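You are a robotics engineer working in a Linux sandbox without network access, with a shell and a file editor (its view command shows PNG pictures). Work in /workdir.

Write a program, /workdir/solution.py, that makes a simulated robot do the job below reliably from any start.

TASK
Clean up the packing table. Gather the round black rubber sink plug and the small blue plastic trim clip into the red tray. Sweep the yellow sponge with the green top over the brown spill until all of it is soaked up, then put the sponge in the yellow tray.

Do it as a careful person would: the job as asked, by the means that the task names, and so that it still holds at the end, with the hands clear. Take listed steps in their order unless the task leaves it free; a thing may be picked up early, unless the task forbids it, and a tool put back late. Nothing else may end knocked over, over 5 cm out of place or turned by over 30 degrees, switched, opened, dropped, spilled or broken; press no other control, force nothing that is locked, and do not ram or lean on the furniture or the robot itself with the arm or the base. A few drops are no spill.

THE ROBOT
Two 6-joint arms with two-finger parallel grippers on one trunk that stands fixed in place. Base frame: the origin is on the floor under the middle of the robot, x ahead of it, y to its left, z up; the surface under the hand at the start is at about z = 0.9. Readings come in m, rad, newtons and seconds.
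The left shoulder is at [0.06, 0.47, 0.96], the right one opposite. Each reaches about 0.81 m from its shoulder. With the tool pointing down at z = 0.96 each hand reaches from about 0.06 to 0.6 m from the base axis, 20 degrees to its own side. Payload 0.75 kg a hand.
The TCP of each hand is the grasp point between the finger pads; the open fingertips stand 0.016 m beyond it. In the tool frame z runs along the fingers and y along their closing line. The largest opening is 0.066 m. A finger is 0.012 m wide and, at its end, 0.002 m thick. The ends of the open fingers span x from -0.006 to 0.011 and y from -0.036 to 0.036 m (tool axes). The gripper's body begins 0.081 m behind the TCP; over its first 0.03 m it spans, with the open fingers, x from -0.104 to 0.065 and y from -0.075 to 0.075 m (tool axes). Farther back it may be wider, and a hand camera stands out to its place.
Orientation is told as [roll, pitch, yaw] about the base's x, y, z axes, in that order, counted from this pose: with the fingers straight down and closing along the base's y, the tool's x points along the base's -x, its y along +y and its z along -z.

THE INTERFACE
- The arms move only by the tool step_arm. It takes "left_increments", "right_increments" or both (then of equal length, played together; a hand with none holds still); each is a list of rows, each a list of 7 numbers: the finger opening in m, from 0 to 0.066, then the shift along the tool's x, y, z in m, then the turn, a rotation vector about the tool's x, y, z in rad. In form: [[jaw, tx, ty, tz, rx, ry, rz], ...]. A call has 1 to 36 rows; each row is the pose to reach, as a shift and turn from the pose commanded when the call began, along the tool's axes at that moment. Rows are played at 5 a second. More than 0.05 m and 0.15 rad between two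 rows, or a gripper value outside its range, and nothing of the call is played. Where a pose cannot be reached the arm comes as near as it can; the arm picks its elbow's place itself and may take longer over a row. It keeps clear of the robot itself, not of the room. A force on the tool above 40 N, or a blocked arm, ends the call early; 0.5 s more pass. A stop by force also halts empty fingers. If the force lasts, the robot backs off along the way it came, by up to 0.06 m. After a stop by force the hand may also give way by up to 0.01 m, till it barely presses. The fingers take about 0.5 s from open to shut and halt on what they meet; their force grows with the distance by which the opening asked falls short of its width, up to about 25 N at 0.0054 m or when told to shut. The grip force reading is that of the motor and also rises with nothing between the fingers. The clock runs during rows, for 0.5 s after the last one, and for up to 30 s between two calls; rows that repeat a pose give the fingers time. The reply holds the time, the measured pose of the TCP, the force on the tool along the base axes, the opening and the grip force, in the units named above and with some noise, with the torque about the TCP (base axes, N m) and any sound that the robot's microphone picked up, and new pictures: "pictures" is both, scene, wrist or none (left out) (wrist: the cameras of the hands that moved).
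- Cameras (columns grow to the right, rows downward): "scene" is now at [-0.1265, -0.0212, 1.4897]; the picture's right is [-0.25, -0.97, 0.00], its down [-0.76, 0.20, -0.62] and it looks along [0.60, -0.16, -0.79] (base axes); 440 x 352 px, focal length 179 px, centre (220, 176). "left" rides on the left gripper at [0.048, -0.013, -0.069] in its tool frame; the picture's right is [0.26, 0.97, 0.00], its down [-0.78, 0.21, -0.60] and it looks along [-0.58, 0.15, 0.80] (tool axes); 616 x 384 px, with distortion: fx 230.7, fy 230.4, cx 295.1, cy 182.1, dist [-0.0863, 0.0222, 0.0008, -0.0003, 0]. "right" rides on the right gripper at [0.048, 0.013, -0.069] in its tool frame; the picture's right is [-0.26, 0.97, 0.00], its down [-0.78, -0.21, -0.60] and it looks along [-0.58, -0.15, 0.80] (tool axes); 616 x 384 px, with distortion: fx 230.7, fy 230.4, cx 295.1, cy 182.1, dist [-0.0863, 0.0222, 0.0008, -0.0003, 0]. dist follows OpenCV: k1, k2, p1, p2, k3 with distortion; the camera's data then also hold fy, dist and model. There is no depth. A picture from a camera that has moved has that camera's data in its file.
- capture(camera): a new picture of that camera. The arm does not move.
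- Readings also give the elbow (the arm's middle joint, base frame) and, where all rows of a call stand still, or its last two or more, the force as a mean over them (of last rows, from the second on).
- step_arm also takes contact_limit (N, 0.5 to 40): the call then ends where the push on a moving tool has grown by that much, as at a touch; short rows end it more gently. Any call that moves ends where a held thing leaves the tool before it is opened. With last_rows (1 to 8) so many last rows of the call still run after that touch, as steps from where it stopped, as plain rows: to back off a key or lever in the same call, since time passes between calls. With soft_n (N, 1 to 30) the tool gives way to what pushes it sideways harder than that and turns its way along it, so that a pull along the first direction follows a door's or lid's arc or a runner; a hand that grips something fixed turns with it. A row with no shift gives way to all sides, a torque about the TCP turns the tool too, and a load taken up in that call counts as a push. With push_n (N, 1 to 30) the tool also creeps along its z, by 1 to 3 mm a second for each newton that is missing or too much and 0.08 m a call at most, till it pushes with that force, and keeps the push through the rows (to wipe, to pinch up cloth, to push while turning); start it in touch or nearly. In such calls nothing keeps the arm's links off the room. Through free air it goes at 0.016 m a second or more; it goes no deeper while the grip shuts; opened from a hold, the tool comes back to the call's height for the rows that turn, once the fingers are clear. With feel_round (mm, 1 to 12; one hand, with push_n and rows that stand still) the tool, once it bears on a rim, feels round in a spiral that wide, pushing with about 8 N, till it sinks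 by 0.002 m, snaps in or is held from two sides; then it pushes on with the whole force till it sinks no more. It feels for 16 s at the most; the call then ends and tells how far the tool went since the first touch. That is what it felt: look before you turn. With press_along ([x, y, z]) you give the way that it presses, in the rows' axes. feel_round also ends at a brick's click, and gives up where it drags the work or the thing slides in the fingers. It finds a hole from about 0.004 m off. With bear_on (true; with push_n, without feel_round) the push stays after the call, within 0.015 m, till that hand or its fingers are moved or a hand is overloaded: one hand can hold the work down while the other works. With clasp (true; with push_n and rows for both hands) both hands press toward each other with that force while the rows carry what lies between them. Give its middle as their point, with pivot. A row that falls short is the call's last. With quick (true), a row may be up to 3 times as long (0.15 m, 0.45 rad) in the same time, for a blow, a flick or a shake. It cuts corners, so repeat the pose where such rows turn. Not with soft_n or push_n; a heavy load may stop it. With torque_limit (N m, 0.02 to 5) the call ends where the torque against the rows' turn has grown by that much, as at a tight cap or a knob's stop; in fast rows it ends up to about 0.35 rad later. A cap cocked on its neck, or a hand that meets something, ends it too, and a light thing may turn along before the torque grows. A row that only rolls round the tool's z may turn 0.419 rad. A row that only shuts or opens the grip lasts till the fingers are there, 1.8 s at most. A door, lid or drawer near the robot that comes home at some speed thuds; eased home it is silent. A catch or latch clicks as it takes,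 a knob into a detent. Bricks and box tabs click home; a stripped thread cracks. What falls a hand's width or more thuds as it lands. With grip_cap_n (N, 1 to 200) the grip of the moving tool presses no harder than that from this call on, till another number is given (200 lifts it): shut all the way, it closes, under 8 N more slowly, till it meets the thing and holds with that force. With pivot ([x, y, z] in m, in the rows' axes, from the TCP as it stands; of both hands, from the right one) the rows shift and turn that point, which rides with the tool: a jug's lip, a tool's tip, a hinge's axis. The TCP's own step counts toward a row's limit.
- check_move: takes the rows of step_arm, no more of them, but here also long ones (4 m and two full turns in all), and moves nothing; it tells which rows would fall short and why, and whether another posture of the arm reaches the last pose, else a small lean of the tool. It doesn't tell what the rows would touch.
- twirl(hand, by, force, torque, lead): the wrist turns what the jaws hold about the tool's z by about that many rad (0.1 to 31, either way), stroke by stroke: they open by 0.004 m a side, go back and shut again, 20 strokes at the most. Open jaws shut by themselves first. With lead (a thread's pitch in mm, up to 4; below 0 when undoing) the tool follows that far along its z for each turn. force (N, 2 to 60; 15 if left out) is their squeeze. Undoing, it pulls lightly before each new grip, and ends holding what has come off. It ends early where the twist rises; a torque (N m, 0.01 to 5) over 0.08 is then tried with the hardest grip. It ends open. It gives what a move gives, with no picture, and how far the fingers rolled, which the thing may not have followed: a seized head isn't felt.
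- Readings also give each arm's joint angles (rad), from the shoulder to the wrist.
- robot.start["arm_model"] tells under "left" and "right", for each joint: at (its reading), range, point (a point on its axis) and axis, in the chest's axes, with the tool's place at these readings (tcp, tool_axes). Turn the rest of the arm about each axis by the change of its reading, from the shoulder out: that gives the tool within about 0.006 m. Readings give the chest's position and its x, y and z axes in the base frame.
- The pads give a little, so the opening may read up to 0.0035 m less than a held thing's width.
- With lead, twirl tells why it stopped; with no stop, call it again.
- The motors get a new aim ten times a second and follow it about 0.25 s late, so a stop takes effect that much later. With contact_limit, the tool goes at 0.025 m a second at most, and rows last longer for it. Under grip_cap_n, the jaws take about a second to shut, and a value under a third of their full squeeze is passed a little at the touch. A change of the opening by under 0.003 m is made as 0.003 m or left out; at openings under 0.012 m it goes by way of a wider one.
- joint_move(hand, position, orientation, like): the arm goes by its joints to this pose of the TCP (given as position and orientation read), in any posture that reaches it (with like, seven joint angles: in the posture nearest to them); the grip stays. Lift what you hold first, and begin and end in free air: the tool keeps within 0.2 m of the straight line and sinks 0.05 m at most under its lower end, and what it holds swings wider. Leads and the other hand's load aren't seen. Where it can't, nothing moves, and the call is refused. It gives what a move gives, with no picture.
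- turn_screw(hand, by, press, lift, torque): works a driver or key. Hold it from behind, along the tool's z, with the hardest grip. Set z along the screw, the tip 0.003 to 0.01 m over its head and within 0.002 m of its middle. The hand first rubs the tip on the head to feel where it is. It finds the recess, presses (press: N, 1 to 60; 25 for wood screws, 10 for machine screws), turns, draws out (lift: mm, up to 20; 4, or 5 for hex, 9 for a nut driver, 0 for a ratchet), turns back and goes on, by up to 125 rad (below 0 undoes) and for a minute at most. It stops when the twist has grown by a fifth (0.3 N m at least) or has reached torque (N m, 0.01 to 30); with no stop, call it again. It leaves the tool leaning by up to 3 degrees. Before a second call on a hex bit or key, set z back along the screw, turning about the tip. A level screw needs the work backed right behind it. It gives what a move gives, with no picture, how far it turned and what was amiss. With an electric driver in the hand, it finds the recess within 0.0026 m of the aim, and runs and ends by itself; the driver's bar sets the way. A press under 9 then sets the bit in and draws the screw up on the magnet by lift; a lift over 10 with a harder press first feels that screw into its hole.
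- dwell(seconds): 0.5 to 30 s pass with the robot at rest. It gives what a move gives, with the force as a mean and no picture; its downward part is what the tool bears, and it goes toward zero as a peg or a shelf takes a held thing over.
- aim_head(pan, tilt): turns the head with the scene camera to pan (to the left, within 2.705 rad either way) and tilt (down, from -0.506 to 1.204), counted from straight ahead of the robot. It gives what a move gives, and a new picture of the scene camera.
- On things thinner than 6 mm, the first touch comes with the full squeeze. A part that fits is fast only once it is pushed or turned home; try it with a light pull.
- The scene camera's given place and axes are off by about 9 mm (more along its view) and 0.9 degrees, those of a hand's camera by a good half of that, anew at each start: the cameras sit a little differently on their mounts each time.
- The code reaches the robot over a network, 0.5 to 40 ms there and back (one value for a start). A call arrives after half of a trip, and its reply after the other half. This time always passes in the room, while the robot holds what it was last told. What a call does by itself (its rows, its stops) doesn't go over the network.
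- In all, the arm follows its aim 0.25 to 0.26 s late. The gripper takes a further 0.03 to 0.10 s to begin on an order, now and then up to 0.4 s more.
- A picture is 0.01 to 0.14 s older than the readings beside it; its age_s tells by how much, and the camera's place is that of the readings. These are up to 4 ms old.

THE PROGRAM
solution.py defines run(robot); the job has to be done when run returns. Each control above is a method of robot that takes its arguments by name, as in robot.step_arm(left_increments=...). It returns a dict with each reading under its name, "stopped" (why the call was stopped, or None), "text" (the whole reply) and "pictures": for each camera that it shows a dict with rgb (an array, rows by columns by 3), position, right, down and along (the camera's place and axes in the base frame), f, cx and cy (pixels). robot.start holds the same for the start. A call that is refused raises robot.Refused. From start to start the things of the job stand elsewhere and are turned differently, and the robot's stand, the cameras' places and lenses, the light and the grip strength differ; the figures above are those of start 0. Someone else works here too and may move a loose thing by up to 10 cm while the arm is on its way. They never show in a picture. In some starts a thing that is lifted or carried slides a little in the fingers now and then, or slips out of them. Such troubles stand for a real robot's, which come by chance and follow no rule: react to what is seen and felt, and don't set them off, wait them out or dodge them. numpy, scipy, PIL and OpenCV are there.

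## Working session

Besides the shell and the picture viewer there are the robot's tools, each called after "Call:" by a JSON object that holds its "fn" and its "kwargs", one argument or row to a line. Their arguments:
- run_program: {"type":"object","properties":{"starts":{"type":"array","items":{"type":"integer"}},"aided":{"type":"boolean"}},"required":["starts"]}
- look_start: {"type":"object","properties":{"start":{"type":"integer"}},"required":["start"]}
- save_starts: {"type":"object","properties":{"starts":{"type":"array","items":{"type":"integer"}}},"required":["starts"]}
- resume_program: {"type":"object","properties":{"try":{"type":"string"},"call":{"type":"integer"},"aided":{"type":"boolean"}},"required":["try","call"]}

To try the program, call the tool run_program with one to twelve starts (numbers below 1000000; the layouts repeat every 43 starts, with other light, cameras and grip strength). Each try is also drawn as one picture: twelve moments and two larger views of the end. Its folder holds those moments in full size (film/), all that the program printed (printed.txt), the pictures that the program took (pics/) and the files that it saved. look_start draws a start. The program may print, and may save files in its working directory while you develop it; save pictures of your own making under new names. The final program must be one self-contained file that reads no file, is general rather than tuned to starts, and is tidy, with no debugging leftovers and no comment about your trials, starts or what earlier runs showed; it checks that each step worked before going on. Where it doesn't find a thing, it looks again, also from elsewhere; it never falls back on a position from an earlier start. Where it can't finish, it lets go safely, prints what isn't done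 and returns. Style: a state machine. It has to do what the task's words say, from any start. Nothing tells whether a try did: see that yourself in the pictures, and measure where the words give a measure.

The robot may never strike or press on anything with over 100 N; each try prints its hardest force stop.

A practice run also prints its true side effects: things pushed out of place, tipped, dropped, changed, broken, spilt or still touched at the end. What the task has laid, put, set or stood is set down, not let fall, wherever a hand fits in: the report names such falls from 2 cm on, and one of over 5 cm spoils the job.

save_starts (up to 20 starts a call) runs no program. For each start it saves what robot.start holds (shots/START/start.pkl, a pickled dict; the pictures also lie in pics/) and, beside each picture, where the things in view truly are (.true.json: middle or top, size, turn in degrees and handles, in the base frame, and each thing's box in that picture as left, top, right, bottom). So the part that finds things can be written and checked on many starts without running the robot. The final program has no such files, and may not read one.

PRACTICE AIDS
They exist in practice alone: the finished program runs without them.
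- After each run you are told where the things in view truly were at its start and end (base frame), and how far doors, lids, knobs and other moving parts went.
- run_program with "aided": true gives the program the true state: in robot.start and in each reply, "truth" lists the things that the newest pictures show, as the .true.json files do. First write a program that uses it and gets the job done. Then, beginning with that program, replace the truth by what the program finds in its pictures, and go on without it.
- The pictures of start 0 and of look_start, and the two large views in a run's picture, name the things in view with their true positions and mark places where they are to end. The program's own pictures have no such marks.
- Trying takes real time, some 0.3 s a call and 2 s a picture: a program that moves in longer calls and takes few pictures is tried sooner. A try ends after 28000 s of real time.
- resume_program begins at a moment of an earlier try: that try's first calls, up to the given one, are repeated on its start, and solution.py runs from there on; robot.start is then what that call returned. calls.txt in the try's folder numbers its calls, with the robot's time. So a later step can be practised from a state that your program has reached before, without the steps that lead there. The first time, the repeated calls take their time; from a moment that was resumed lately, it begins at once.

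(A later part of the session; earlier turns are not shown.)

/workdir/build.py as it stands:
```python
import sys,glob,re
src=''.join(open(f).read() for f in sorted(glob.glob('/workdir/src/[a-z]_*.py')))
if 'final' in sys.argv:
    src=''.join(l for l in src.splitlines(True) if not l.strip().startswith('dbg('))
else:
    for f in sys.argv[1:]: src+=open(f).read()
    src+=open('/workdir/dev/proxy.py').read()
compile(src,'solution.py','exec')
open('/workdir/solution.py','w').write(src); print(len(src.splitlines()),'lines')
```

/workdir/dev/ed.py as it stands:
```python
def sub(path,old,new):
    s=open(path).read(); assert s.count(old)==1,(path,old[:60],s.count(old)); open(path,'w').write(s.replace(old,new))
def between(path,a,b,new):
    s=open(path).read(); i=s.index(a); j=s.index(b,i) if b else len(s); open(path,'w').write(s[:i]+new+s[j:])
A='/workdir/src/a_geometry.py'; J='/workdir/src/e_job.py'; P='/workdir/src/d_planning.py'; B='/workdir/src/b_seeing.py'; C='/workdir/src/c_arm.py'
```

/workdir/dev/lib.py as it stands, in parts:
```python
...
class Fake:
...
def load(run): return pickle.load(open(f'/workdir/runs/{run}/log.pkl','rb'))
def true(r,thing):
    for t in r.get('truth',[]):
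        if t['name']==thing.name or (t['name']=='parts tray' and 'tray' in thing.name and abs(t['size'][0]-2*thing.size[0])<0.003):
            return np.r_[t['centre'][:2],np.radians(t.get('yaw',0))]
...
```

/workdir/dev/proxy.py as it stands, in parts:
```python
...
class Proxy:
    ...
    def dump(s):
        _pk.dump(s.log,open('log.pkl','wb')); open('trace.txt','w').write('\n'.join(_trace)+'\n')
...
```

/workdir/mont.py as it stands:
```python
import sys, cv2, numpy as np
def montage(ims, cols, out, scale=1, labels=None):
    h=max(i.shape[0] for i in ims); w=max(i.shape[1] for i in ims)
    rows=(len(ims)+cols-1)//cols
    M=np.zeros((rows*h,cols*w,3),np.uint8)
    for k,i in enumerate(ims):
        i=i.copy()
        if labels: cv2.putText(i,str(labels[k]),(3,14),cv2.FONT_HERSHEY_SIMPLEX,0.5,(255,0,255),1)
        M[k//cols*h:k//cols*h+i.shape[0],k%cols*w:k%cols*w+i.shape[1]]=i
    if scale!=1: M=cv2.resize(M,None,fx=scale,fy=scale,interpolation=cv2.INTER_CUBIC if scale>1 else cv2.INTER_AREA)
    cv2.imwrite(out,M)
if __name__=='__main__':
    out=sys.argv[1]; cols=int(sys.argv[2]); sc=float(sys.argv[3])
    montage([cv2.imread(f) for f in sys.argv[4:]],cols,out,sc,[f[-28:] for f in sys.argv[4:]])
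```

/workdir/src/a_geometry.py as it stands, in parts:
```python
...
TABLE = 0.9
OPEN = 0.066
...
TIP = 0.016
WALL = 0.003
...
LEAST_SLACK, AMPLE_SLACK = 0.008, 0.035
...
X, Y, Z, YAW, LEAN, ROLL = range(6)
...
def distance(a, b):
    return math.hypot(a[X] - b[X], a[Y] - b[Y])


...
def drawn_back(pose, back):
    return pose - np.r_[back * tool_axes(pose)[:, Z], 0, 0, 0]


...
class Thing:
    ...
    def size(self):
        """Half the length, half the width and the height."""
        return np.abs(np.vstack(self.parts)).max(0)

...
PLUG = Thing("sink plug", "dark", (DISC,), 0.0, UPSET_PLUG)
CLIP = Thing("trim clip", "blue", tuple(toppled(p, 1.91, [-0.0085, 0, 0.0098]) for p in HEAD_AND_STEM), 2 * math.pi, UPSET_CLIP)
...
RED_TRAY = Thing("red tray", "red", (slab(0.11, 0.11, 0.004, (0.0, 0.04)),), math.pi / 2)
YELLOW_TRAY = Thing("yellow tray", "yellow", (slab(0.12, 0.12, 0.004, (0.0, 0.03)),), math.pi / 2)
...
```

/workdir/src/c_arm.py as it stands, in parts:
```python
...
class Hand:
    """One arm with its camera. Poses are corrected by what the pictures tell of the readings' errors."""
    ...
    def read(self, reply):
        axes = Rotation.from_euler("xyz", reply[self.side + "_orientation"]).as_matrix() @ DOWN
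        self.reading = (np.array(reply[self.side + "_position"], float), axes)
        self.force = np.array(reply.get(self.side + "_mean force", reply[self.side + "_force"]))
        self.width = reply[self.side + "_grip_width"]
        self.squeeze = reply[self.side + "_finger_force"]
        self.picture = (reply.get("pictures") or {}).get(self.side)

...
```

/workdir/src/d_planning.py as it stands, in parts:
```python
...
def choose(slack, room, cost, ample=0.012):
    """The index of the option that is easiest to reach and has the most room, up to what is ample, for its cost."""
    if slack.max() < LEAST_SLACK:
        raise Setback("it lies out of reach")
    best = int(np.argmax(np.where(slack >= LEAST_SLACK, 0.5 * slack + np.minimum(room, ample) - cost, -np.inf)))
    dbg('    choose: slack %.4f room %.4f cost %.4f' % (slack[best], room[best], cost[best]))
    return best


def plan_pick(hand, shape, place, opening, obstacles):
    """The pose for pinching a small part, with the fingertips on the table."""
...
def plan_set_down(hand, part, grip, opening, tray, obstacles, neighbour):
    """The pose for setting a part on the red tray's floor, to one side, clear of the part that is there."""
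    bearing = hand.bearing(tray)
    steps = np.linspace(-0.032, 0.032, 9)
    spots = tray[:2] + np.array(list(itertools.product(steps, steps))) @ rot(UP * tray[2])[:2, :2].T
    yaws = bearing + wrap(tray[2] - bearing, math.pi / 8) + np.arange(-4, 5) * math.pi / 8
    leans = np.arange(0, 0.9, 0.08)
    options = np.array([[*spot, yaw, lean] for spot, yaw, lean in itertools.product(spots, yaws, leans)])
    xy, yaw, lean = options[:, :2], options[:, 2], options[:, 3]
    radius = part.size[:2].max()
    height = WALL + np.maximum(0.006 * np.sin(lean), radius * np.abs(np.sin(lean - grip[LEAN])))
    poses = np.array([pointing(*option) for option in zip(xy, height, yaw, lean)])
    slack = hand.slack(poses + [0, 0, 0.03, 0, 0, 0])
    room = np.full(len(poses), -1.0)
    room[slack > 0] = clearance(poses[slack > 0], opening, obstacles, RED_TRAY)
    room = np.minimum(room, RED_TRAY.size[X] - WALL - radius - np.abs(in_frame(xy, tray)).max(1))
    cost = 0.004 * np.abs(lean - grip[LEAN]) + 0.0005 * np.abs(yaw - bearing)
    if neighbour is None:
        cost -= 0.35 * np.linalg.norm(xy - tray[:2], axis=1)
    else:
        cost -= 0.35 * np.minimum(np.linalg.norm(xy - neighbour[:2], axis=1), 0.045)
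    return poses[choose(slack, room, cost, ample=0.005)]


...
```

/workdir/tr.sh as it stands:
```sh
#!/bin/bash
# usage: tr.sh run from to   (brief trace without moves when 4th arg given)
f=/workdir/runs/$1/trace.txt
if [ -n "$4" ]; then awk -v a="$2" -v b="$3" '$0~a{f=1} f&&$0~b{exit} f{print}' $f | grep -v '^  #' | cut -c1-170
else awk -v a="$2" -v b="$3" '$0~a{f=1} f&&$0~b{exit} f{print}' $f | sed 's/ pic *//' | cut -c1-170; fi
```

Call:
{"fn": "run_program", "kwargs": {
  "starts": [48,51,45,57,47,59],
  "aided": true
}}

```text
start 48: the program ran to its end; ended at 194 s after 121 calls; force stops 0; side effects: wash sponge was dropped, not set down; picture: runs/040_start48/film.png
truly, at the start (base frame, m): trim clip middle [0.381, 0.169, 0.909], turned -91.0 degrees; parts tray middle [0.427, 0.074, 0.92], turned -103.0 degrees; sink plug middle [0.463, 0.301, 0.91], turned -143.0 degrees; sponge middle [0.302, -0.181, 0.916]; parts tray middle [0.505, -0.204, 0.915], turned -43.0 degrees; brake pad box middle [0.38, -0.4, 0.937], turned -86.0 degrees
truly, at the end (base frame, m): parts tray middle [0.427, 0.074, 0.92], turned -103.0 degrees; sink plug middle [0.463, 0.301, 0.91], turned -143.0 degrees; sponge middle [0.493, -0.183, 0.92]; parts tray middle [0.506, -0.205, 0.915], turned -42.0 degrees; fuel filter box middle [0.38, -0.58, 0.97], turned -98.0 degrees; brake pad box middle [0.38, -0.4, 0.937], turned -86.0 degrees; parts tray middle [0.37, -0.8, 0.93], turned -90.0 degrees
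truly, parts that move: top packing table drawer slides from 0 (shut) to 336 (open) mm: 0 at the start, 0 to 0 on the way, 0 at the end; scanner clear key slides from 0 (shut) to 4 (open) mm: -0 at the start, -0 to -0 on the way, -0 at the end; second packing table drawer slides from 0 (shut) to 336 (open) mm: 0 at the start, 0 to 0 on the way, 0 at the end
| drop ([-43, 106], 65) STOW_SPONGE: x
level ([-37, 82], 64) level ([-34, 93], 32) | drop ([32, -14], 36) STOW_SPONGE: x
The job is done.

start 51: the program ran to its end; ended at 284 s after 183 calls; force stops 0; side effects: none; picture: runs/040_start51/film.png
truly, at the start (base frame, m): trim clip middle [0.497, 0.209, 0.909], turned 7.0 degrees; parts tray middle [0.476, 0.081, 0.92], turned -38.0 degrees; sink plug middle [0.665, 0.185, 0.91], turned 162.0 degrees; sponge middle [0.413, -0.248, 0.916]; parts tray middle [0.596, -0.099, 0.915], turned -81.0 degrees; brake pad box middle [0.43, -0.4, 0.937], turned -86.0 degrees
truly, at the end (base frame, m): trim clip middle [0.497, 0.209, 0.909], turned 7.0 degrees; parts tray middle [0.476, 0.081, 0.92], turned -38.0 degrees; sink plug middle [0.665, 0.185, 0.91], turned 162.0 degrees; sponge middle [0.6, -0.11, 0.92]; parts tray middle [0.596, -0.099, 0.915], turned -81.0 degrees; fuel filter box middle [0.43, -0.58, 0.97], turned -98.0 degrees; brake pad box middle [0.43, -0.4, 0.937], turned -86.0 degrees; parts tray middle [0.42, -0.8, 0.93], turned -90.0 degrees
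truly, parts that move: top packing table drawer slides from 0 (shut) to 336 (open) mm: 0 at the start, 0 to 0 on the way, 0 at the end; second packing table drawer slides from 0 (shut) to 336 (open) mm: 0 at the start, 0 to 0 on the way, 0 at the end; scanner clear key slides from 0 (shut) to 4 (open) mm: -0 at the start, -0 to -0 on the way, -0 at the end
| drop ([-64, -85], 65) STOW_SPONGE: x
level ([-70, -115], 65) level ([-64, -86], 63) level ([-65, -93], 32) | drop ([-44, -32], 62) STOW_SPONGE: x
level ([-9, -13], 36) The job is done.

start 45: the program ran to its end; ended at 172 s after 106 calls; force stops 0; side effects: none; picture: runs/040_start45/film.png
truly, at the start (base frame, m): trim clip middle [0.452, 0.233, 0.909], turned -128.0 degrees; parts tray middle [0.437, 0.016, 0.92], turned 168.0 degrees; sink plug middle [0.47, 0.154, 0.91], turned 16.0 degrees; sponge middle [0.356, -0.293, 0.916]; parts tray middle [0.604, -0.159, 0.915], turned -42.0 degrees; brake pad box middle [0.38, -0.45, 0.937], turned -86.0 degrees
truly, at the end (base frame, m): trim clip middle [0.452, 0.233, 0.909], turned -128.0 degrees; parts tray middle [0.437, 0.016, 0.92], turned 168.0 degrees; sink plug middle [0.47, 0.154, 0.91], turned 16.0 degrees; sponge middle [0.616, -0.165, 0.92]; parts tray middle [0.611, -0.156, 0.915], turned -39.0 degrees; brake pad box middle [0.38, -0.45, 0.937], turned -86.0 degrees; fuel filter box middle [0.38, -0.63, 0.97], turned -98.0 degrees
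truly, parts that move: top packing table drawer slides from 0 (shut) to 336 (open) mm: 0 at the start, 0 to 0 on the way, 0 at the end; second packing table drawer slides from 0 (shut) to 336 (open) mm: 0 at the start, 0 to 0 on the way, 0 at the end; scanner clear key slides from 0 (shut) to 4 (open) mm: -0 at the start, -0 to -0 on the way, -0 at the end
| drop ([-7, 86], 72) STOW_SPONGE: x
level ([-14, 115], 32) | drop ([8, 31], 71) STOW_SPONGE: x
level ([14, 0], 36) The job is done.

start 57: the program ran to its end; ended at 243 s after 165 calls; force stops 0; side effects: none; picture: runs/040_start57/film.png
truly, at the start (base frame, m): trim clip middle [0.48, 0.131, 0.909], turned 108.0 degrees; parts tray middle [0.445, 0.023, 0.92], turned 80.0 degrees; sink plug middle [0.572, 0.09, 0.91], turned -57.0 degrees; sponge middle [0.426, -0.33, 0.916]; parts tray middle [0.646, -0.164, 0.915], turned 27.0 degrees; brake pad box middle [0.43, -0.5, 0.937], turned -86.0 degrees
truly, at the end (base frame, m): trim clip middle [0.48, 0.131, 0.909], turned 108.0 degrees; parts tray middle [0.445, 0.023, 0.92], turned 80.0 degrees; sink plug middle [0.572, 0.09, 0.91], turned -57.0 degrees; sponge middle [0.654, -0.155, 0.92]; parts tray middle [0.658, -0.157, 0.915], turned 30.0 degrees; brake pad box middle [0.43, -0.5, 0.937], turned -86.0 degrees; fuel filter box middle [0.43, -0.68, 0.97], turned -98.0 degrees
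truly, parts that move: top packing table drawer slides from 0 (shut) to 336 (open) mm: 0 at the start, 0 to 0 on the way, 0 at the end; second packing table drawer slides from 0 (shut) to 336 (open) mm: 0 at the start, 0 to 0 on the way, 0 at the end
| drop ([-88, -20], 74) STOW_SPONGE: x
level ([-120, -15], 32) | drop ([-71, -7], 78) STOW_SPONGE: x
level ([-109, -4], 32) The job is done.

start 47: the program ran to its end; ended at 199 s after 121 calls; force stops 0; side effects: none; picture: runs/040_start47/film.png
truly, at the start (base frame, m): trim clip middle [0.366, 0.077, 0.909], turned -149.0 degrees; parts tray middle [0.538, -0.014, 0.92], turned 8.0 degrees; sink plug middle [0.579, 0.187, 0.91], turned 46.0 degrees; sponge middle [0.353, -0.273, 0.916]; parts tray middle [0.619, -0.206, 0.915], turned -33.0 degrees; brake pad box middle [0.43, -0.45, 0.937], turned -86.0 degrees
truly, at the end (base frame, m): parts tray middle [0.538, -0.014, 0.92], turned 8.0 degrees; sink plug middle [0.579, 0.187, 0.91], turned 46.0 degrees; sponge middle [0.624, -0.199, 0.92]; parts tray middle [0.623, -0.2, 0.915], turned -31.0 degrees; brake pad box middle [0.43, -0.45, 0.937], turned -86.0 degrees; fuel filter box middle [0.43, -0.63, 0.97], turned -98.0 degrees
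truly, parts that move: top packing table drawer slides from 0 (shut) to 336 (open) mm: 0 at the start, 0 to 0 on the way, 0 at the end; second packing table drawer slides from 0 (shut) to 336 (open) mm: 0 at the start, 0 to 0 on the way, 0 at the end; scanner clear key slides from 0 (shut) to 4 (open) mm: -0 at the start, -0 to -0 on the way, -0 at the end
| drop ([-88, 44], 72) STOW_SPONGE: x
level ([-119, 44], 32) | drop ([-28, 12], 66) STOW_SPONGE: x
level ([5, 4], 36) The job is done.

start 59: the program ran to its end; ended at 171 s after 106 calls; force stops 0; side effects: none; picture: runs/040_start59/film.png
truly, at the start (base frame, m): parts tray middle [0.378, 0.027, 0.92], turned 19.0 degrees; sink plug middle [0.563, 0.264, 0.91], turned -112.0 degrees; sponge middle [0.345, -0.261, 0.916]; parts tray middle [0.617, -0.16, 0.915], turned 160.0 degrees; brake pad box middle [0.38, -0.45, 0.937], turned -86.0 degrees
truly, at the end (base frame, m): trim clip middle [0.493, 0.186, 0.909], turned 124.0 degrees; parts tray middle [0.378, 0.027, 0.92], turned 19.0 degrees; sink plug middle [0.563, 0.264, 0.91], turned -112.0 degrees; sponge middle [0.601, -0.155, 0.92]; parts tray middle [0.617, -0.159, 0.915], turned 159.0 degrees; brake pad box middle [0.38, -0.45, 0.937], turned -86.0 degrees; fuel filter box middle [0.38, -0.63, 0.97], turned -98.0 degrees
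truly, parts that move: top packing table drawer slides from 0 (shut) to 336 (open) mm: 0 at the start, 0 to 0 on the way, 0 at the end; second packing table drawer slides from 0 (shut) to 336 (open) mm: 0 at the start, 0 to 0 on the way, 0 at the end
| drop ([74, 27], 76) STOW_SPONGE: x
level ([108, 41], 32) | drop ([24, 13], 66) STOW_SPONGE: x
level ([13, 17], 36) The job is done.
```

```bash
cd /workdir && cat > tmp/t3.py <<'EOF'
exec(open('/workdir/dev/lib.py').read())
import re
seen={}
for d in sorted(glob.glob('/workdir/runs/0*_start*'),reverse=True):
    s=int(d.split('start')[-1])%43
    if s in seen: continue
    try: log=load(d.split('/')[-1])
    except Exception: continue
    r={'truth':[t for x in log[:8] for t in x[2].get('truth',[])]}
    if true(r,RED_TRAY) is not None and true(r,PLUG) is not None: seen[s]=(log[0],r)
pickle.dump(seen,open('/workdir/tmp/layouts.pkl','wb'))
EOF
python3 tmp/t3.py; cat > tmp/t4.py <<'EOF'
exec(open('/workdir/dev/lib.py').read())
seen=pickle.load(open('/workdir/tmp/layouts.pkl','rb'))
msg=[]
def dbg(*a): msg.append(a[0])
for s,(first,r) in sorted(seen.items()):
    h=Hand(Fake([first]),'left'); tray=true(r,RED_TRAY); obs={RED_TRAY:tray}
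    if true(r,YELLOW_TRAY) is not None: obs[YELLOW_TRAY]=true(r,YELLOW_TRAY)
    g=plan_pick(h,PLUG,true(r,PLUG),OPEN,obs); p=plan_set_down(h,PLUG,g,0.053,tray,obs,None); m1=msg[-1]
    q=plan_set_down(h,CLIP,np.r_[0,0,0,0,0.1,0],0.026,tray,obs,p); m2=msg[-1]
    f=lambda p,m:'lean %.2f tips %2.0f %s'%(p[LEAN],1000*(drawn_back(p,-TIP)[Z]-TABLE),m[12:37])
    print(s,'d %.3f'%distance(tray,h.shoulder),'grip %.2f'%g[LEAN],'|',f(p,m1),'|',f(q,m2),'apart %.0f'%(1000*distance(drawn_back(p,-TIP),drawn_back(q,-TIP))))
print(h.upper_arm,h.forearm,h.length,h.shoulder)
EOF
python3 tmp/t4.py
```

```text
0 d 0.518 grip 0.17 | lean 0.00 tips  7 slack 0.0350 room 0.0042  | lean 0.16 tips  4 slack 0.0350 room 0.0056  apart 49
1 d 0.619 grip -0.00 | lean 0.64 tips 17 slack 0.0350 room 0.0015  | lean 0.32 tips  6 slack 0.0350 room 0.0033  apart 47
2 d 0.590 grip -0.00 | lean 0.40 tips 12 slack 0.0350 room 0.0045  | lean 0.16 tips  4 slack 0.0345 room 0.0039  apart 47
3 d 0.499 grip 0.55 | lean 0.24 tips 10 slack 0.0350 room 0.0042  | lean 0.08 tips  3 slack 0.0350 room 0.0068  apart 49
4 d 0.680 grip 0.20 | lean 0.88 tips 18 slack 0.0350 room -0.0045 | lean 0.56 tips  8 slack 0.0350 room -0.0081 apart 57
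5 d 0.540 grip -0.00 | lean 0.00 tips  3 slack 0.0350 room 0.0030  | lean 0.16 tips  4 slack 0.0350 room 0.0053  apart 48
6 d 0.424 grip 0.07 | lean 0.00 tips  5 slack 0.0350 room 0.0042  | lean 0.08 tips  3 slack 0.0350 room 0.0068  apart 49
7 d 0.585 grip 0.07 | lean 0.56 tips 14 slack 0.0350 room 0.0006  | lean 0.16 tips  4 slack 0.0350 room 0.0039  apart 58
8 d 0.569 grip 0.57 | lean 0.16 tips 12 slack 0.0350 room 0.0044  | lean 0.32 tips  6 slack 0.0350 room 0.0095  apart 48
9 d 0.615 grip 0.22 | lean 0.24 tips  4 slack 0.0347 room 0.0010  | lean 0.48 tips  7 slack 0.0350 room 0.0067  apart 48
10 d 0.463 grip 0.32 | lean 0.08 tips  9 slack 0.0350 room 0.0042  | lean 0.08 tips  3 slack 0.0350 room 0.0068  apart 49
11 d 0.540 grip 0.50 | lean 0.16 tips 11 slack 0.0350 room 0.0042  | lean 0.08 tips  3 slack 0.0350 room 0.0068  apart 49
12 d 0.544 grip 0.60 | lean 0.24 tips 11 slack 0.0350 room 0.0042  | lean 0.08 tips  3 slack 0.0350 room 0.0068  apart 49
13 d 0.457 grip -0.00 | lean 0.00 tips  3 slack 0.0350 room 0.0030  | lean 0.08 tips  3 slack 0.0350 room 0.0068  apart 49
14 d 0.590 grip 0.47 | lean 0.40 tips  5 slack 0.0350 room 0.0031  | lean 0.16 tips  4 slack 0.0337 room 0.0039  apart 47
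15 d 0.609 grip 0.07 | lean 0.56 tips 14 slack 0.0350 room 0.0006  | lean 0.32 tips  6 slack 0.0350 room 0.0033  apart 51
16 d 0.545 grip -0.00 | lean 0.00 tips  3 slack 0.0350 room 0.0030  | lean 0.16 tips  4 slack 0.0350 room 0.0053  apart 48
17 d 0.448 grip 0.37 | lean 0.16 tips  8 slack 0.0350 room 0.0042  | lean 0.08 tips  3 slack 0.0350 room 0.0068  apart 49
18 d 0.515 grip 0.42 | lean 0.16 tips  9 slack 0.0350 room 0.0042  | lean 0.08 tips  3 slack 0.0350 room 0.0068  apart 49
19 d 0.471 grip 0.10 | lean 0.00 tips  5 slack 0.0350 room 0.0042  | lean 0.08 tips  3 slack 0.0350 room 0.0068  apart 49
0.30586228927411097 0.29997596570392104 0.19970913849896804 [0.0601 0.4699 0.96  ]
```

```bash
cd /workdir && python3 - <<'EOF'
exec(open('/workdir/dev/ed.py').read())
sub(P,'''    best = int(np.argmax(np.where(slack >= LEAST_SLACK, 0.5 * slack + np.minimum(room, ample) - cost, -np.inf)))
''','''    worth = 0.5 * slack + np.minimum(room, ample) + 2 * np.minimum(room, 0) - cost
    best = int(np.argmax(np.where(slack >= LEAST_SLACK, worth, -np.inf)))
''')
sub(P,'''    options = np.array([[*spot, yaw, lean] for spot, yaw, lean in itertools.product(spots, yaws, leans)])
    xy, yaw, lean = options[:, :2], options[:, 2], options[:, 3]
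    radius = part.size[:2].max()
    height = WALL + np.maximum(0.006 * np.sin(lean), radius * np.abs(np.sin(lean - grip[LEAN])))
''','''    options = np.array([[*spot, *rest] for spot, *rest in itertools.product(spots, yaws, leans, (0.0, 0.008))])
    xy, (yaw, lean, drop) = options[:, :2], options[:, 2:].T
    radius = part.size[:2].max()
    height = WALL + drop + np.maximum(0.006 * np.sin(lean), radius * np.abs(np.sin(lean - grip[LEAN])))
''')
sub(P,'''    cost = 0.004 * np.abs(lean - grip[LEAN]) + 0.0005 * np.abs(yaw - bearing)
''','''    cost = 0.004 * np.abs(lean - grip[LEAN]) + 0.0005 * np.abs(yaw - bearing) + 0.5 * drop + 0.2 * height
''')
EOF
time python3 tmp/t4.py
```

```text
0 d 0.518 grip 0.17 | lean 0.08 tips  5 slack 0.0350 room 0.0037  | lean 0.08 tips  3 slack 0.0350 room 0.0068  apart 49
1 d 0.619 grip -0.00 | lean 0.32 tips 10 slack 0.0350 room 0.0013  | lean 0.48 tips  7 slack 0.0350 room 0.0057  apart 43
2 d 0.590 grip -0.00 | lean 0.24 tips  9 slack 0.0350 room 0.0032  | lean 0.32 tips  6 slack 0.0350 room 0.0064  apart 41
3 d 0.499 grip 0.55 | lean 0.24 tips 10 slack 0.0350 room 0.0042  | lean 0.08 tips  3 slack 0.0350 room 0.0068  apart 49
4 d 0.680 grip 0.20 | lean 0.80 tips 24 slack 0.0327 room 0.0016  | lean 0.80 tips 19 slack 0.0307 room 0.0007  apart 36
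5 d 0.540 grip -0.00 | lean 0.00 tips  3 slack 0.0350 room 0.0030  | lean 0.16 tips  4 slack 0.0350 room 0.0053  apart 48
6 d 0.424 grip 0.07 | lean 0.00 tips  5 slack 0.0350 room 0.0042  | lean 0.08 tips  3 slack 0.0350 room 0.0068  apart 49
7 d 0.585 grip 0.07 | lean 0.40 tips 11 slack 0.0350 room 0.0037  | lean 0.16 tips  4 slack 0.0350 room 0.0039  apart 47
8 d 0.569 grip 0.57 | lean 0.16 tips 12 slack 0.0350 room 0.0044  | lean 0.32 tips  6 slack 0.0350 room 0.0095  apart 48
9 d 0.615 grip 0.22 | lean 0.24 tips  4 slack 0.0347 room 0.0010  | lean 0.48 tips  7 slack 0.0350 room 0.0067  apart 48
10 d 0.463 grip 0.32 | lean 0.08 tips  9 slack 0.0350 room 0.0042  | lean 0.08 tips  3 slack 0.0350 room 0.0068  apart 49
11 d 0.540 grip 0.50 | lean 0.40 tips  5 slack 0.0350 room 0.0031  | lean 0.08 tips  3 slack 0.0350 room 0.0068  apart 47
12 d 0.544 grip 0.60 | lean 0.24 tips 11 slack 0.0350 room 0.0042  | lean 0.08 tips  3 slack 0.0350 room 0.0068  apart 49
13 d 0.457 grip -0.00 | lean 0.00 tips  3 slack 0.0350 room 0.0030  | lean 0.08 tips  3 slack 0.0350 room 0.0068  apart 49
14 d 0.590 grip 0.47 | lean 0.40 tips  5 slack 0.0350 room 0.0031  | lean 0.16 tips  4 slack 0.0337 room 0.0039  apart 47
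15 d 0.609 grip 0.07 | lean 0.56 tips 14 slack 0.0350 room 0.0006  | lean 0.32 tips  6 slack 0.0350 room 0.0033  apart 51
16 d 0.545 grip -0.00 | lean 0.00 tips  3 slack 0.0350 room 0.0030  | lean 0.16 tips  4 slack 0.0350 room 0.0053  apart 48
17 d 0.448 grip 0.37 | lean 0.16 tips  8 slack 0.0350 room 0.0042  | lean 0.08 tips  3 slack 0.0350 room 0.0068  apart 49
18 d 0.515 grip 0.42 | lean 0.16 tips  9 slack 0.0350 room 0.0042  | lean 0.08 tips  3 slack 0.0350 room 0.0068  apart 49
19 d 0.471 grip 0.10 | lean 0.00 tips  5 slack 0.0350 room 0.0042  | lean 0.08 tips  3 slack 0.0350 room 0.0068  apart 49
0.30586228927411097 0.29997596570392104 0.19970913849896804 [0.0601 0.4699 0.96  ]
real	0m42.942s
user	0m39.525s
sys	0m3.010s
```

```bash
cd /workdir && python3 build.py
```

```text
1379 lines
```

Call:
{"fn": "run_program", "kwargs": {
  "starts": [86,87,90,93,95,101]
}}

```text
start 86: the program ran to its end; ended at 310 s after 189 calls; force stops 0; side effects: none; picture: runs/041_start86/film.png
truly, at the start (base frame, m): parts tray middle [0.317, 0.02, 0.92], turned 177.0 degrees; sink plug middle [0.507, 0.098, 0.91], turned 132.0 degrees; sponge middle [0.404, -0.312, 0.916]; parts tray middle [0.637, -0.13, 0.915], turned -99.0 degrees; brake pad box middle [0.38, -0.45, 0.937], turned -86.0 degrees
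truly, at the end (base frame, m): trim clip middle [0.329, 0.041, 0.913], turned -91.0 degrees; parts tray middle [0.318, 0.018, 0.92], turned 177.0 degrees; sink plug middle [0.318, -0.006, 0.914], turned 81.0 degrees; sponge middle [0.646, -0.138, 0.933]; parts tray middle [0.636, -0.135, 0.915], turned -99.0 degrees; brake pad box middle [0.404, -0.484, 0.937], turned -93.0 degrees; fuel filter box middle [0.38, -0.63, 0.97], turned -98.0 degrees
truly, parts that move: top packing table drawer slides from 0 (shut) to 336 (open) mm: 0 at the start, 0 to 0 on the way, 0 at the end; scanner clear key slides from 0 (shut) to 4 (open) mm: -0 at the start, -0 to -0 on the way, -0 at the end; second packing table drawer slides from 0 (shut) to 336 (open) mm: 0 at the start, 0 to 0 on the way, 0 at the end
LEVEL_SPONGE: it lies out of reach
LEVEL_SPONGE: it lies out of reach
LEVEL_SPONGE: it lies out of reach
LEVEL_SPONGE: it lies out of reach
LEVEL_SPONGE: it lies out of reach
LEVEL_SPONGE: it lies out of reach
LEVEL_SPONGE: it lies out of reach
LEVEL_SPONGE: it lies out of reach
LEVEL_SPONGE: it lies out of reach
LEVEL_SPONGE: it lies out of reach
Not done: putting away the sponge

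start 87: the program ran to its end; ended at 286 s after 166 calls; force stops 0; side effects: none; picture: runs/041_start87/film.png
truly, at the start (base frame, m): trim clip middle [0.465, 0.32, 0.909], turned -179.0 degrees; parts tray middle [0.539, 0.078, 0.92], turned 39.0 degrees; sink plug middle [0.496, 0.253, 0.91], turned -90.0 degrees; sponge middle [0.421, -0.244, 0.916]; parts tray middle [0.622, -0.154, 0.915], turned -99.0 degrees; brake pad box middle [0.43, -0.4, 0.937], turned -86.0 degrees
truly, at the end (base frame, m): trim clip middle [0.554, 0.052, 0.913], turned 124.0 degrees; parts tray middle [0.533, 0.075, 0.92], turned 39.0 degrees; sink plug middle [0.52, 0.096, 0.914], turned -111.0 degrees; sponge middle [0.623, -0.147, 0.92]; parts tray middle [0.622, -0.154, 0.915], turned -99.0 degrees; fuel filter box middle [0.43, -0.58, 0.97], turned -98.0 degrees; brake pad box middle [0.43, -0.4, 0.937], turned -86.0 degrees; parts tray middle [0.42, -0.8, 0.93], turned -90.0 degrees
truly, parts that move: top packing table drawer slides from 0 (shut) to 336 (open) mm: 0 at the start, 0 to 0 on the way, 0 at the end; scanner clear key slides from 0 (shut) to 4 (open) mm: -0 at the start, -0 to -0 on the way, -0 at the end; second packing table drawer slides from 0 (shut) to 336 (open) mm: 0 at the start, 0 to 0 on the way, 0 at the end
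The job is done.

start 90: the program ran to its end; ended at 256 s after 147 calls; force stops 0; side effects: none; picture: runs/041_start90/film.png
truly, at the start (base frame, m): trim clip middle [0.366, 0.077, 0.909], turned -149.0 degrees; parts tray middle [0.538, -0.014, 0.92], turned 8.0 degrees; sink plug middle [0.579, 0.187, 0.91], turned 46.0 degrees; sponge middle [0.353, -0.273, 0.916]; parts tray middle [0.619, -0.206, 0.915], turned -33.0 degrees; brake pad box middle [0.43, -0.45, 0.937], turned -86.0 degrees
truly, at the end (base frame, m): trim clip middle [0.526, -0.011, 0.912], turned 99.0 degrees; parts tray middle [0.536, -0.009, 0.92], turned 9.0 degrees; sink plug middle [0.558, -0.035, 0.914], turned 31.0 degrees; sponge middle [0.62, -0.204, 0.92]; parts tray middle [0.619, -0.206, 0.915], turned -33.0 degrees; brake pad box middle [0.43, -0.45, 0.937], turned -86.0 degrees; fuel filter box middle [0.43, -0.63, 0.97], turned -98.0 degrees
truly, parts that move: top packing table drawer slides from 0 (shut) to 336 (open) mm: 0 at the start, 0 to 0 on the way, 0 at the end; second packing table drawer slides from 0 (shut) to 336 (open) mm: 0 at the start, 0 to 0 on the way, 0 at the end; scanner clear key slides from 0 (shut) to 4 (open) mm: -0 at the start, -0 to -0 on the way, -0 at the end
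The job is done.

start 93: the program ran to its end; ended at 255 s after 139 calls; force stops 0; side effects: none; picture: runs/041_start93/film.png
truly, at the start (base frame, m): trim clip middle [0.378, 0.203, 0.909], turned 28.0 degrees; parts tray middle [0.472, 0.055, 0.92], turned 0.0 degrees; sink plug middle [0.526, 0.167, 0.91], turned -20.0 degrees; sponge middle [0.349, -0.264, 0.916]; parts tray middle [0.597, -0.155, 0.915], turned 10.0 degrees; brake pad box middle [0.38, -0.45, 0.937], turned -86.0 degrees
truly, at the end (base frame, m): trim clip middle [0.481, 0.068, 0.913], turned -89.0 degrees; parts tray middle [0.476, 0.053, 0.92], turned 0.0 degrees; sink plug middle [0.504, 0.028, 0.914], turned -1.0 degrees; sponge middle [0.595, -0.156, 0.92]; parts tray middle [0.597, -0.155, 0.915], turned 10.0 degrees; brake pad box middle [0.38, -0.45, 0.937], turned -86.0 degrees; fuel filter box middle [0.38, -0.63, 0.97], turned -98.0 degrees
truly, parts that move: top packing table drawer slides from 0 (shut) to 336 (open) mm: 0 at the start, 0 to 0 on the way, 0 at the end; second packing table drawer slides from 0 (shut) to 336 (open) mm: 0 at the start, 0 to 0 on the way, 0 at the end
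The job is done.

start 95: the program ran to its end; ended at 284 s after 157 calls; force stops 0; side effects: none; picture: runs/041_start95/film.png
truly, at the start (base frame, m): trim clip middle [0.403, 0.127, 0.909], turned -127.0 degrees; parts tray middle [0.508, 0.049, 0.92], turned -53.0 degrees; sink plug middle [0.615, 0.261, 0.91], turned -48.0 degrees; sponge middle [0.496, -0.244, 0.916]; parts tray middle [0.637, -0.189, 0.915], turned 48.0 degrees; brake pad box middle [0.48, -0.45, 0.937], turned -86.0 degrees
truly, at the end (base frame, m): trim clip middle [0.54, 0.038, 0.913], turned -33.0 degrees; parts tray middle [0.51, 0.053, 0.92], turned -52.0 degrees; sink plug middle [0.491, 0.071, 0.914], turned -81.0 degrees; sponge middle [0.638, -0.185, 0.92]; parts tray middle [0.637, -0.189, 0.915], turned 47.0 degrees; brake pad box middle [0.48, -0.45, 0.937], turned -86.0 degrees; fuel filter box middle [0.48, -0.63, 0.97], turned -98.0 degrees
truly, parts that move: top packing table drawer slides from 0 (shut) to 336 (open) mm: 0 at the start, 0 to 0 on the way, 0 at the end; second packing table drawer slides from 0 (shut) to 336 (open) mm: 0 at the start, 0 to 0 on the way, 0 at the end
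PICK_PART: the sink plug is not where it was
The job is done.

start 101: the program ran to its end; ended at 253 s after 141 calls; force stops 0; side effects: none; picture: runs/041_start101/film.png
truly, at the start (base frame, m): trim clip middle [0.352, 0.018, 0.909], turned -74.0 degrees; parts tray middle [0.465, 0.015, 0.92], turned 74.0 degrees; sink plug middle [0.545, 0.186, 0.91], turned 14.0 degrees; sponge middle [0.41, -0.262, 0.916]; parts tray middle [0.603, -0.182, 0.915], turned 117.0 degrees; brake pad box middle [0.38, -0.45, 0.937], turned -86.0 degrees
truly, at the end (base frame, m): trim clip middle [0.463, 0.016, 0.913], turned -21.0 degrees; parts tray middle [0.471, 0.018, 0.92], turned 75.0 degrees; sink plug middle [0.49, -0.015, 0.914], turned -21.0 degrees; sponge middle [0.602, -0.183, 0.92]; parts tray middle [0.603, -0.182, 0.915], turned 117.0 degrees; brake pad box middle [0.38, -0.45, 0.937], turned -86.0 degrees; fuel filter box middle [0.38, -0.63, 0.97], turned -98.0 degrees
truly, parts that move: top packing table drawer slides from 0 (shut) to 336 (open) mm: 0 at the start, 0 to 0 on the way, 0 at the end; second packing table drawer slides from 0 (shut) to 336 (open) mm: 0 at the start, 0 to 0 on the way, 0 at the end
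The job is done.
```

```bash
cd /workdir && python3 dev/sum.py 041 | cut -c1-330; ./tr.sh 041_start86 'STATE FIND_SPONGE' 'STATE PICK_SPONGE' | cut -c1-150 | head -70
```

```text
041_start86 fpdfpdYMFUFPWCSLHLFTFTFTFTFTFTFTFTFTFTF. Fmax 34 low [4, 3, 2, 1, 0, -1] slides 11 ahead [5, 10, 5] rem ['0'] intray [] tilt ['1.4', '1.9', '16.0', '16.0', '13.9', '18.4', '15.9', '16.3', '16.2', '16.2', '16.2', '16.1', '16.2', '16.2', '16.2', '16.2', '16.2', '16.1'] watch [[-5, 9], [-5, 10]]
041_start87 fpdfpdYMFUFPWCSLF. Fmax 31 low [4, 1, 6, 4, 0, 0] slides 11 ahead [4, 3, 3] rem ['0'] intray ['[-0.0057  0.0095]'] tilt ['2.4', '2.6', '1.2', '2.0', '2.0', '1.9', '1.4', '1.7'] watch [[7, -19]]
041_start90 fpdfpdYMFPWCSLF. Fmax 34 low [5, -5, 4, 0, 1] slides 11 ahead [5, 4, 4] rem ['0'] intray ['[-0.0008  0.0024]'] tilt ['0.8', '2.1', '2.1', '1.3', '1.4', '1.4'] watch [[1, -1], [3, -6]]
041_start93 fpdfpdYMFPWCSLF. Fmax 33 low [5, 10, 4, 5, 1] slides 11 ahead [7, 6, 7] rem ['0'] intray ['[-0.0009  0.0049]'] tilt ['2.2', '0.9', '0.9', '1.1', '1.2', '1.6'] watch [[0, 0], [-4, 4]]
041_start95 fpfpdfpdYMFPWCSLF. Fmax 31 low [3, -4, 5, 5, 1] slides 11 ahead [6, 4, 4] rem ['0'] intray ['[0.0013 0.0004]'] tilt ['1.9', '0.6', '0.6', '0.9', '1.0', '1.4'] watch [[1, 0]]
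041_start101 fpdfpdYMFPWCSLF. Fmax 28 low [4, 4, 2, 4, -4] slides 10 ahead [8, 7, 7] rem ['0'] intray ['[-0.0053 -0.0015]'] tilt ['2.5', '0.7', '0.7', '1.3', '1.2', '1.5'] watch [[0, -1], [-1, -1]]
STATE FIND_SPONGE
  #71 r t=137.2 n=4 p=[0.3772, -0.3197, 1.0825] o=[0.056, 0.061, 0.45] F=[-12.18, -6.29, -9.03] w=0.0659 ff=0.0
    fit sponge [ 0.4116 -0.319   0.0574] err [ 0.1 -1.4] -0.0034 match 0.96 misfit 0.15 shown 0.99 belied 0.00
    lie [ 0.4117 -0.319   0.935 ] [0.0238 0.0016] tilt 1.4
    fit sponge [ 0.4137 -0.3185  0.0551] err [ 0.1 -0.7] -0.0029 match 0.96 misfit 0.15 shown 0.99 belied 0.00
    see sponge  [ 0.4137 -0.3185  0.0551] twist [-0.5 -5.5  0. ] rise 0.0002
    fit yellow tray [ 0.6546 -0.1457  1.384 ] err [0.4 1.3] -0.0008 match 0.95 misfit 0.30 shown 0.90 belied 0.09
    carton [ 0.3718 -0.4512  1.5708] [ 0.3805 -0.4541  1.5966] 0.18
    choose: slack 0.0350 room -0.0099 cost 0.0087
STATE FREE_SPONGE
    choose: slack 0.0350 room 0.0030 cost 0.0024
    choose: slack 0.0350 room 0.0218 cost 0.0011
    choose: slack 0.0350 room -0.0097 cost 0.0008
    choose: slack 0.0350 room 0.0059 cost 0.0059
    choose: slack 0.0350 room -0.0153 cost 0.0004
    choose: slack 0.0350 room -0.0083 cost 0.0026
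    choose: slack 0.0350 room 0.0005 cost 0.0026
    choose: slack 0.0350 room 0.0032 cost 0.0017
    choose: slack 0.0350 room 0.0215 cost 0.0008
    choose: slack 0.0350 room 0.0193 cost 0.0008
    choose: slack 0.0350 room 0.0554 cost 0.0010
    choose: slack 0.0350 room 0.0219 cost 0.0009
    choose: slack 0.0350 room 0.0660 cost 0.0011
    choose: slack 0.0350 room 0.0189 cost 0.0009
    choose: slack 0.0350 room 0.0546 cost 0.0012
    choose: slack 0.0350 room 0.0249 cost -0.0051
  #72 r t=140.4 n=7 p=[0.4121, -0.3185, 1.04] o=[0.024, 0.091, 0.063] F=[-1.59, 0.11, 3.6] w=0.0659 ff=0.1
    fit sponge [ 0.4105 -0.3162  3.1908] err [0.  0.7] 0.0016 match 0.91 misfit 0.15 shown 0.99 belied 0.00
    see sponge  [ 0.4105 -0.3162  3.1908] twist [-0.5 -4.8  0. ] rise 0.0019
  #73 r t=142.4 n=6 p=[0.4685, -0.3125, 1.0029] o=[0.023, 0.094, 0.059] F=[-16.18, -5.26, -4.6] w=0.0349 ff=0.0
  #74 r t=143.6 n=3 p=[0.4756, -0.3126, 0.9975] o=[0.019, 0.066, 0.054] F=[2.67, 0.91, 6.25] w=0.0349 ff=0.0
  #75 r t=144.7 n=3 p=[0.4723, -0.3137, 0.9875] o=[0.01, 0.084, 0.054] F=[3.98, 0.49, 6.66] w=0.0349 ff=0.0
  #76 r t=145.8 n=3 p=[0.4721, -0.3127, 0.978] o=[0.01, 0.084, 0.054] F=[4.12, 0.81, 6.65] w=0.0349 ff=0.0
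  #77 r t=146.9 n=3 p=[0.4713, -0.3125, 0.9676] o=[0.014, 0.08, 0.052] F=[3.49, 1.62, 6.8] w=0.0349 ff=0.1
  #78 r t=148.0 n=3 p=[0.4718, -0.3126, 0.957] o=[0.012, 0.082, 0.058] F=[3.24, 1.16, 6.42] w=0.0349 ff=0.0
  #79 r t=149.2 n=3 p=[0.4716, -0.3125, 0.9464] o=[0.011, 0.086, 0.058] F=[0.16, 0.13, 4.16] w=0.0349 ff=0.0
  #80 r t=150.3 n=3 p=[0.4727, -0.3122, 0.9379] o=[0.014, 0.082, 0.06] F=[3.4, 2.32, 6.47] w=0.0349 ff=0.1
  #81 r t=151.4 n=3 p=[0.472, -0.3128, 0.9321] o=[0.014, 0.08, 0.052] F=[4.27, 1.39, 6.5] w=0.0349 ff=0.1
  #82 r t=152.5 n=3 p=[0.4713, -0.3128, 0.9286] o=[0.014, 0.082, 0.052] F=[3.82, 1.34, 6.36] w=0.0349 ff=0.0
    lowered, off [-0.0006  0.0001  0.0005 -0.0033  0.0007  0.0017]
  #83 r t=155.2 n=11 p=[0.3776, -0.318, 0.9252] o=[0.016, 0.103, 0.051] F=[14.2, 5.5, -0.1] w=0.0349 ff=0.0
  #84 r t=156.2 n=2 p=[0.385, -0.3163, 0.9318] o=[0.024, 0.082, 0.051] F=[-13.8, -4.9, -3.7] w=0.0349 ff=0.0
  #85 r t=157.5 n=4 p=[0.3855, -0.3159, 1.0011] o=[0.016, 0.112, 0.054] F=[-0.4, -0.2, -9.1] w=0.0349 ff=0.1
  #86 r t=158.4 n=1 p=[0.3859, -0.316, 1.0021] o=[0.016, 0.108, 0.054] F=[1.38, 1.0, -6.86] w=0.0659 ff=0.1
STATE FIND_SPONGE
  #87 r t=160.7 n=9 p=[0.304, -0.3296, 1.081] o=[0.058, 0.072, 0.523] F=[12.43, 5.16, 5.25] w=0.0659 ff=0.1
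    fit sponge [ 0.3235 -0.324   0.0889] err [1.4 1.3] 0.0008 match 0.93 misfit 0.13 shown 1.00 belied 0.00
    lie [ 0.3236 -0.324   0.9315] [-0.0224  0.0238] tilt 1.9
    fit sponge [ 0.3207 -0.3216  3.2308] err [0.9 1.1] 0.0007 match 0.93 misfit 0.14 shown 1.00 belied 0.00
    see sponge  [ 0.3207 -0.3216  3.2308] twist [ 0.5 -3.7 -0. ] rise 0.0026
    fit yellow tray [ 0.656  -0.1492  2.9517] err [-0.3 -0.1] -0.0012 match 0.98 misfit 0.33 shown 0.89 belied 0.11
    carton [ 0.3805 -0.4541  1.5966] [ 0.3795 -0.4592  1.5939] 23.45
    choose: slack 0.0350 room 0.0067 cost 0.0009
```

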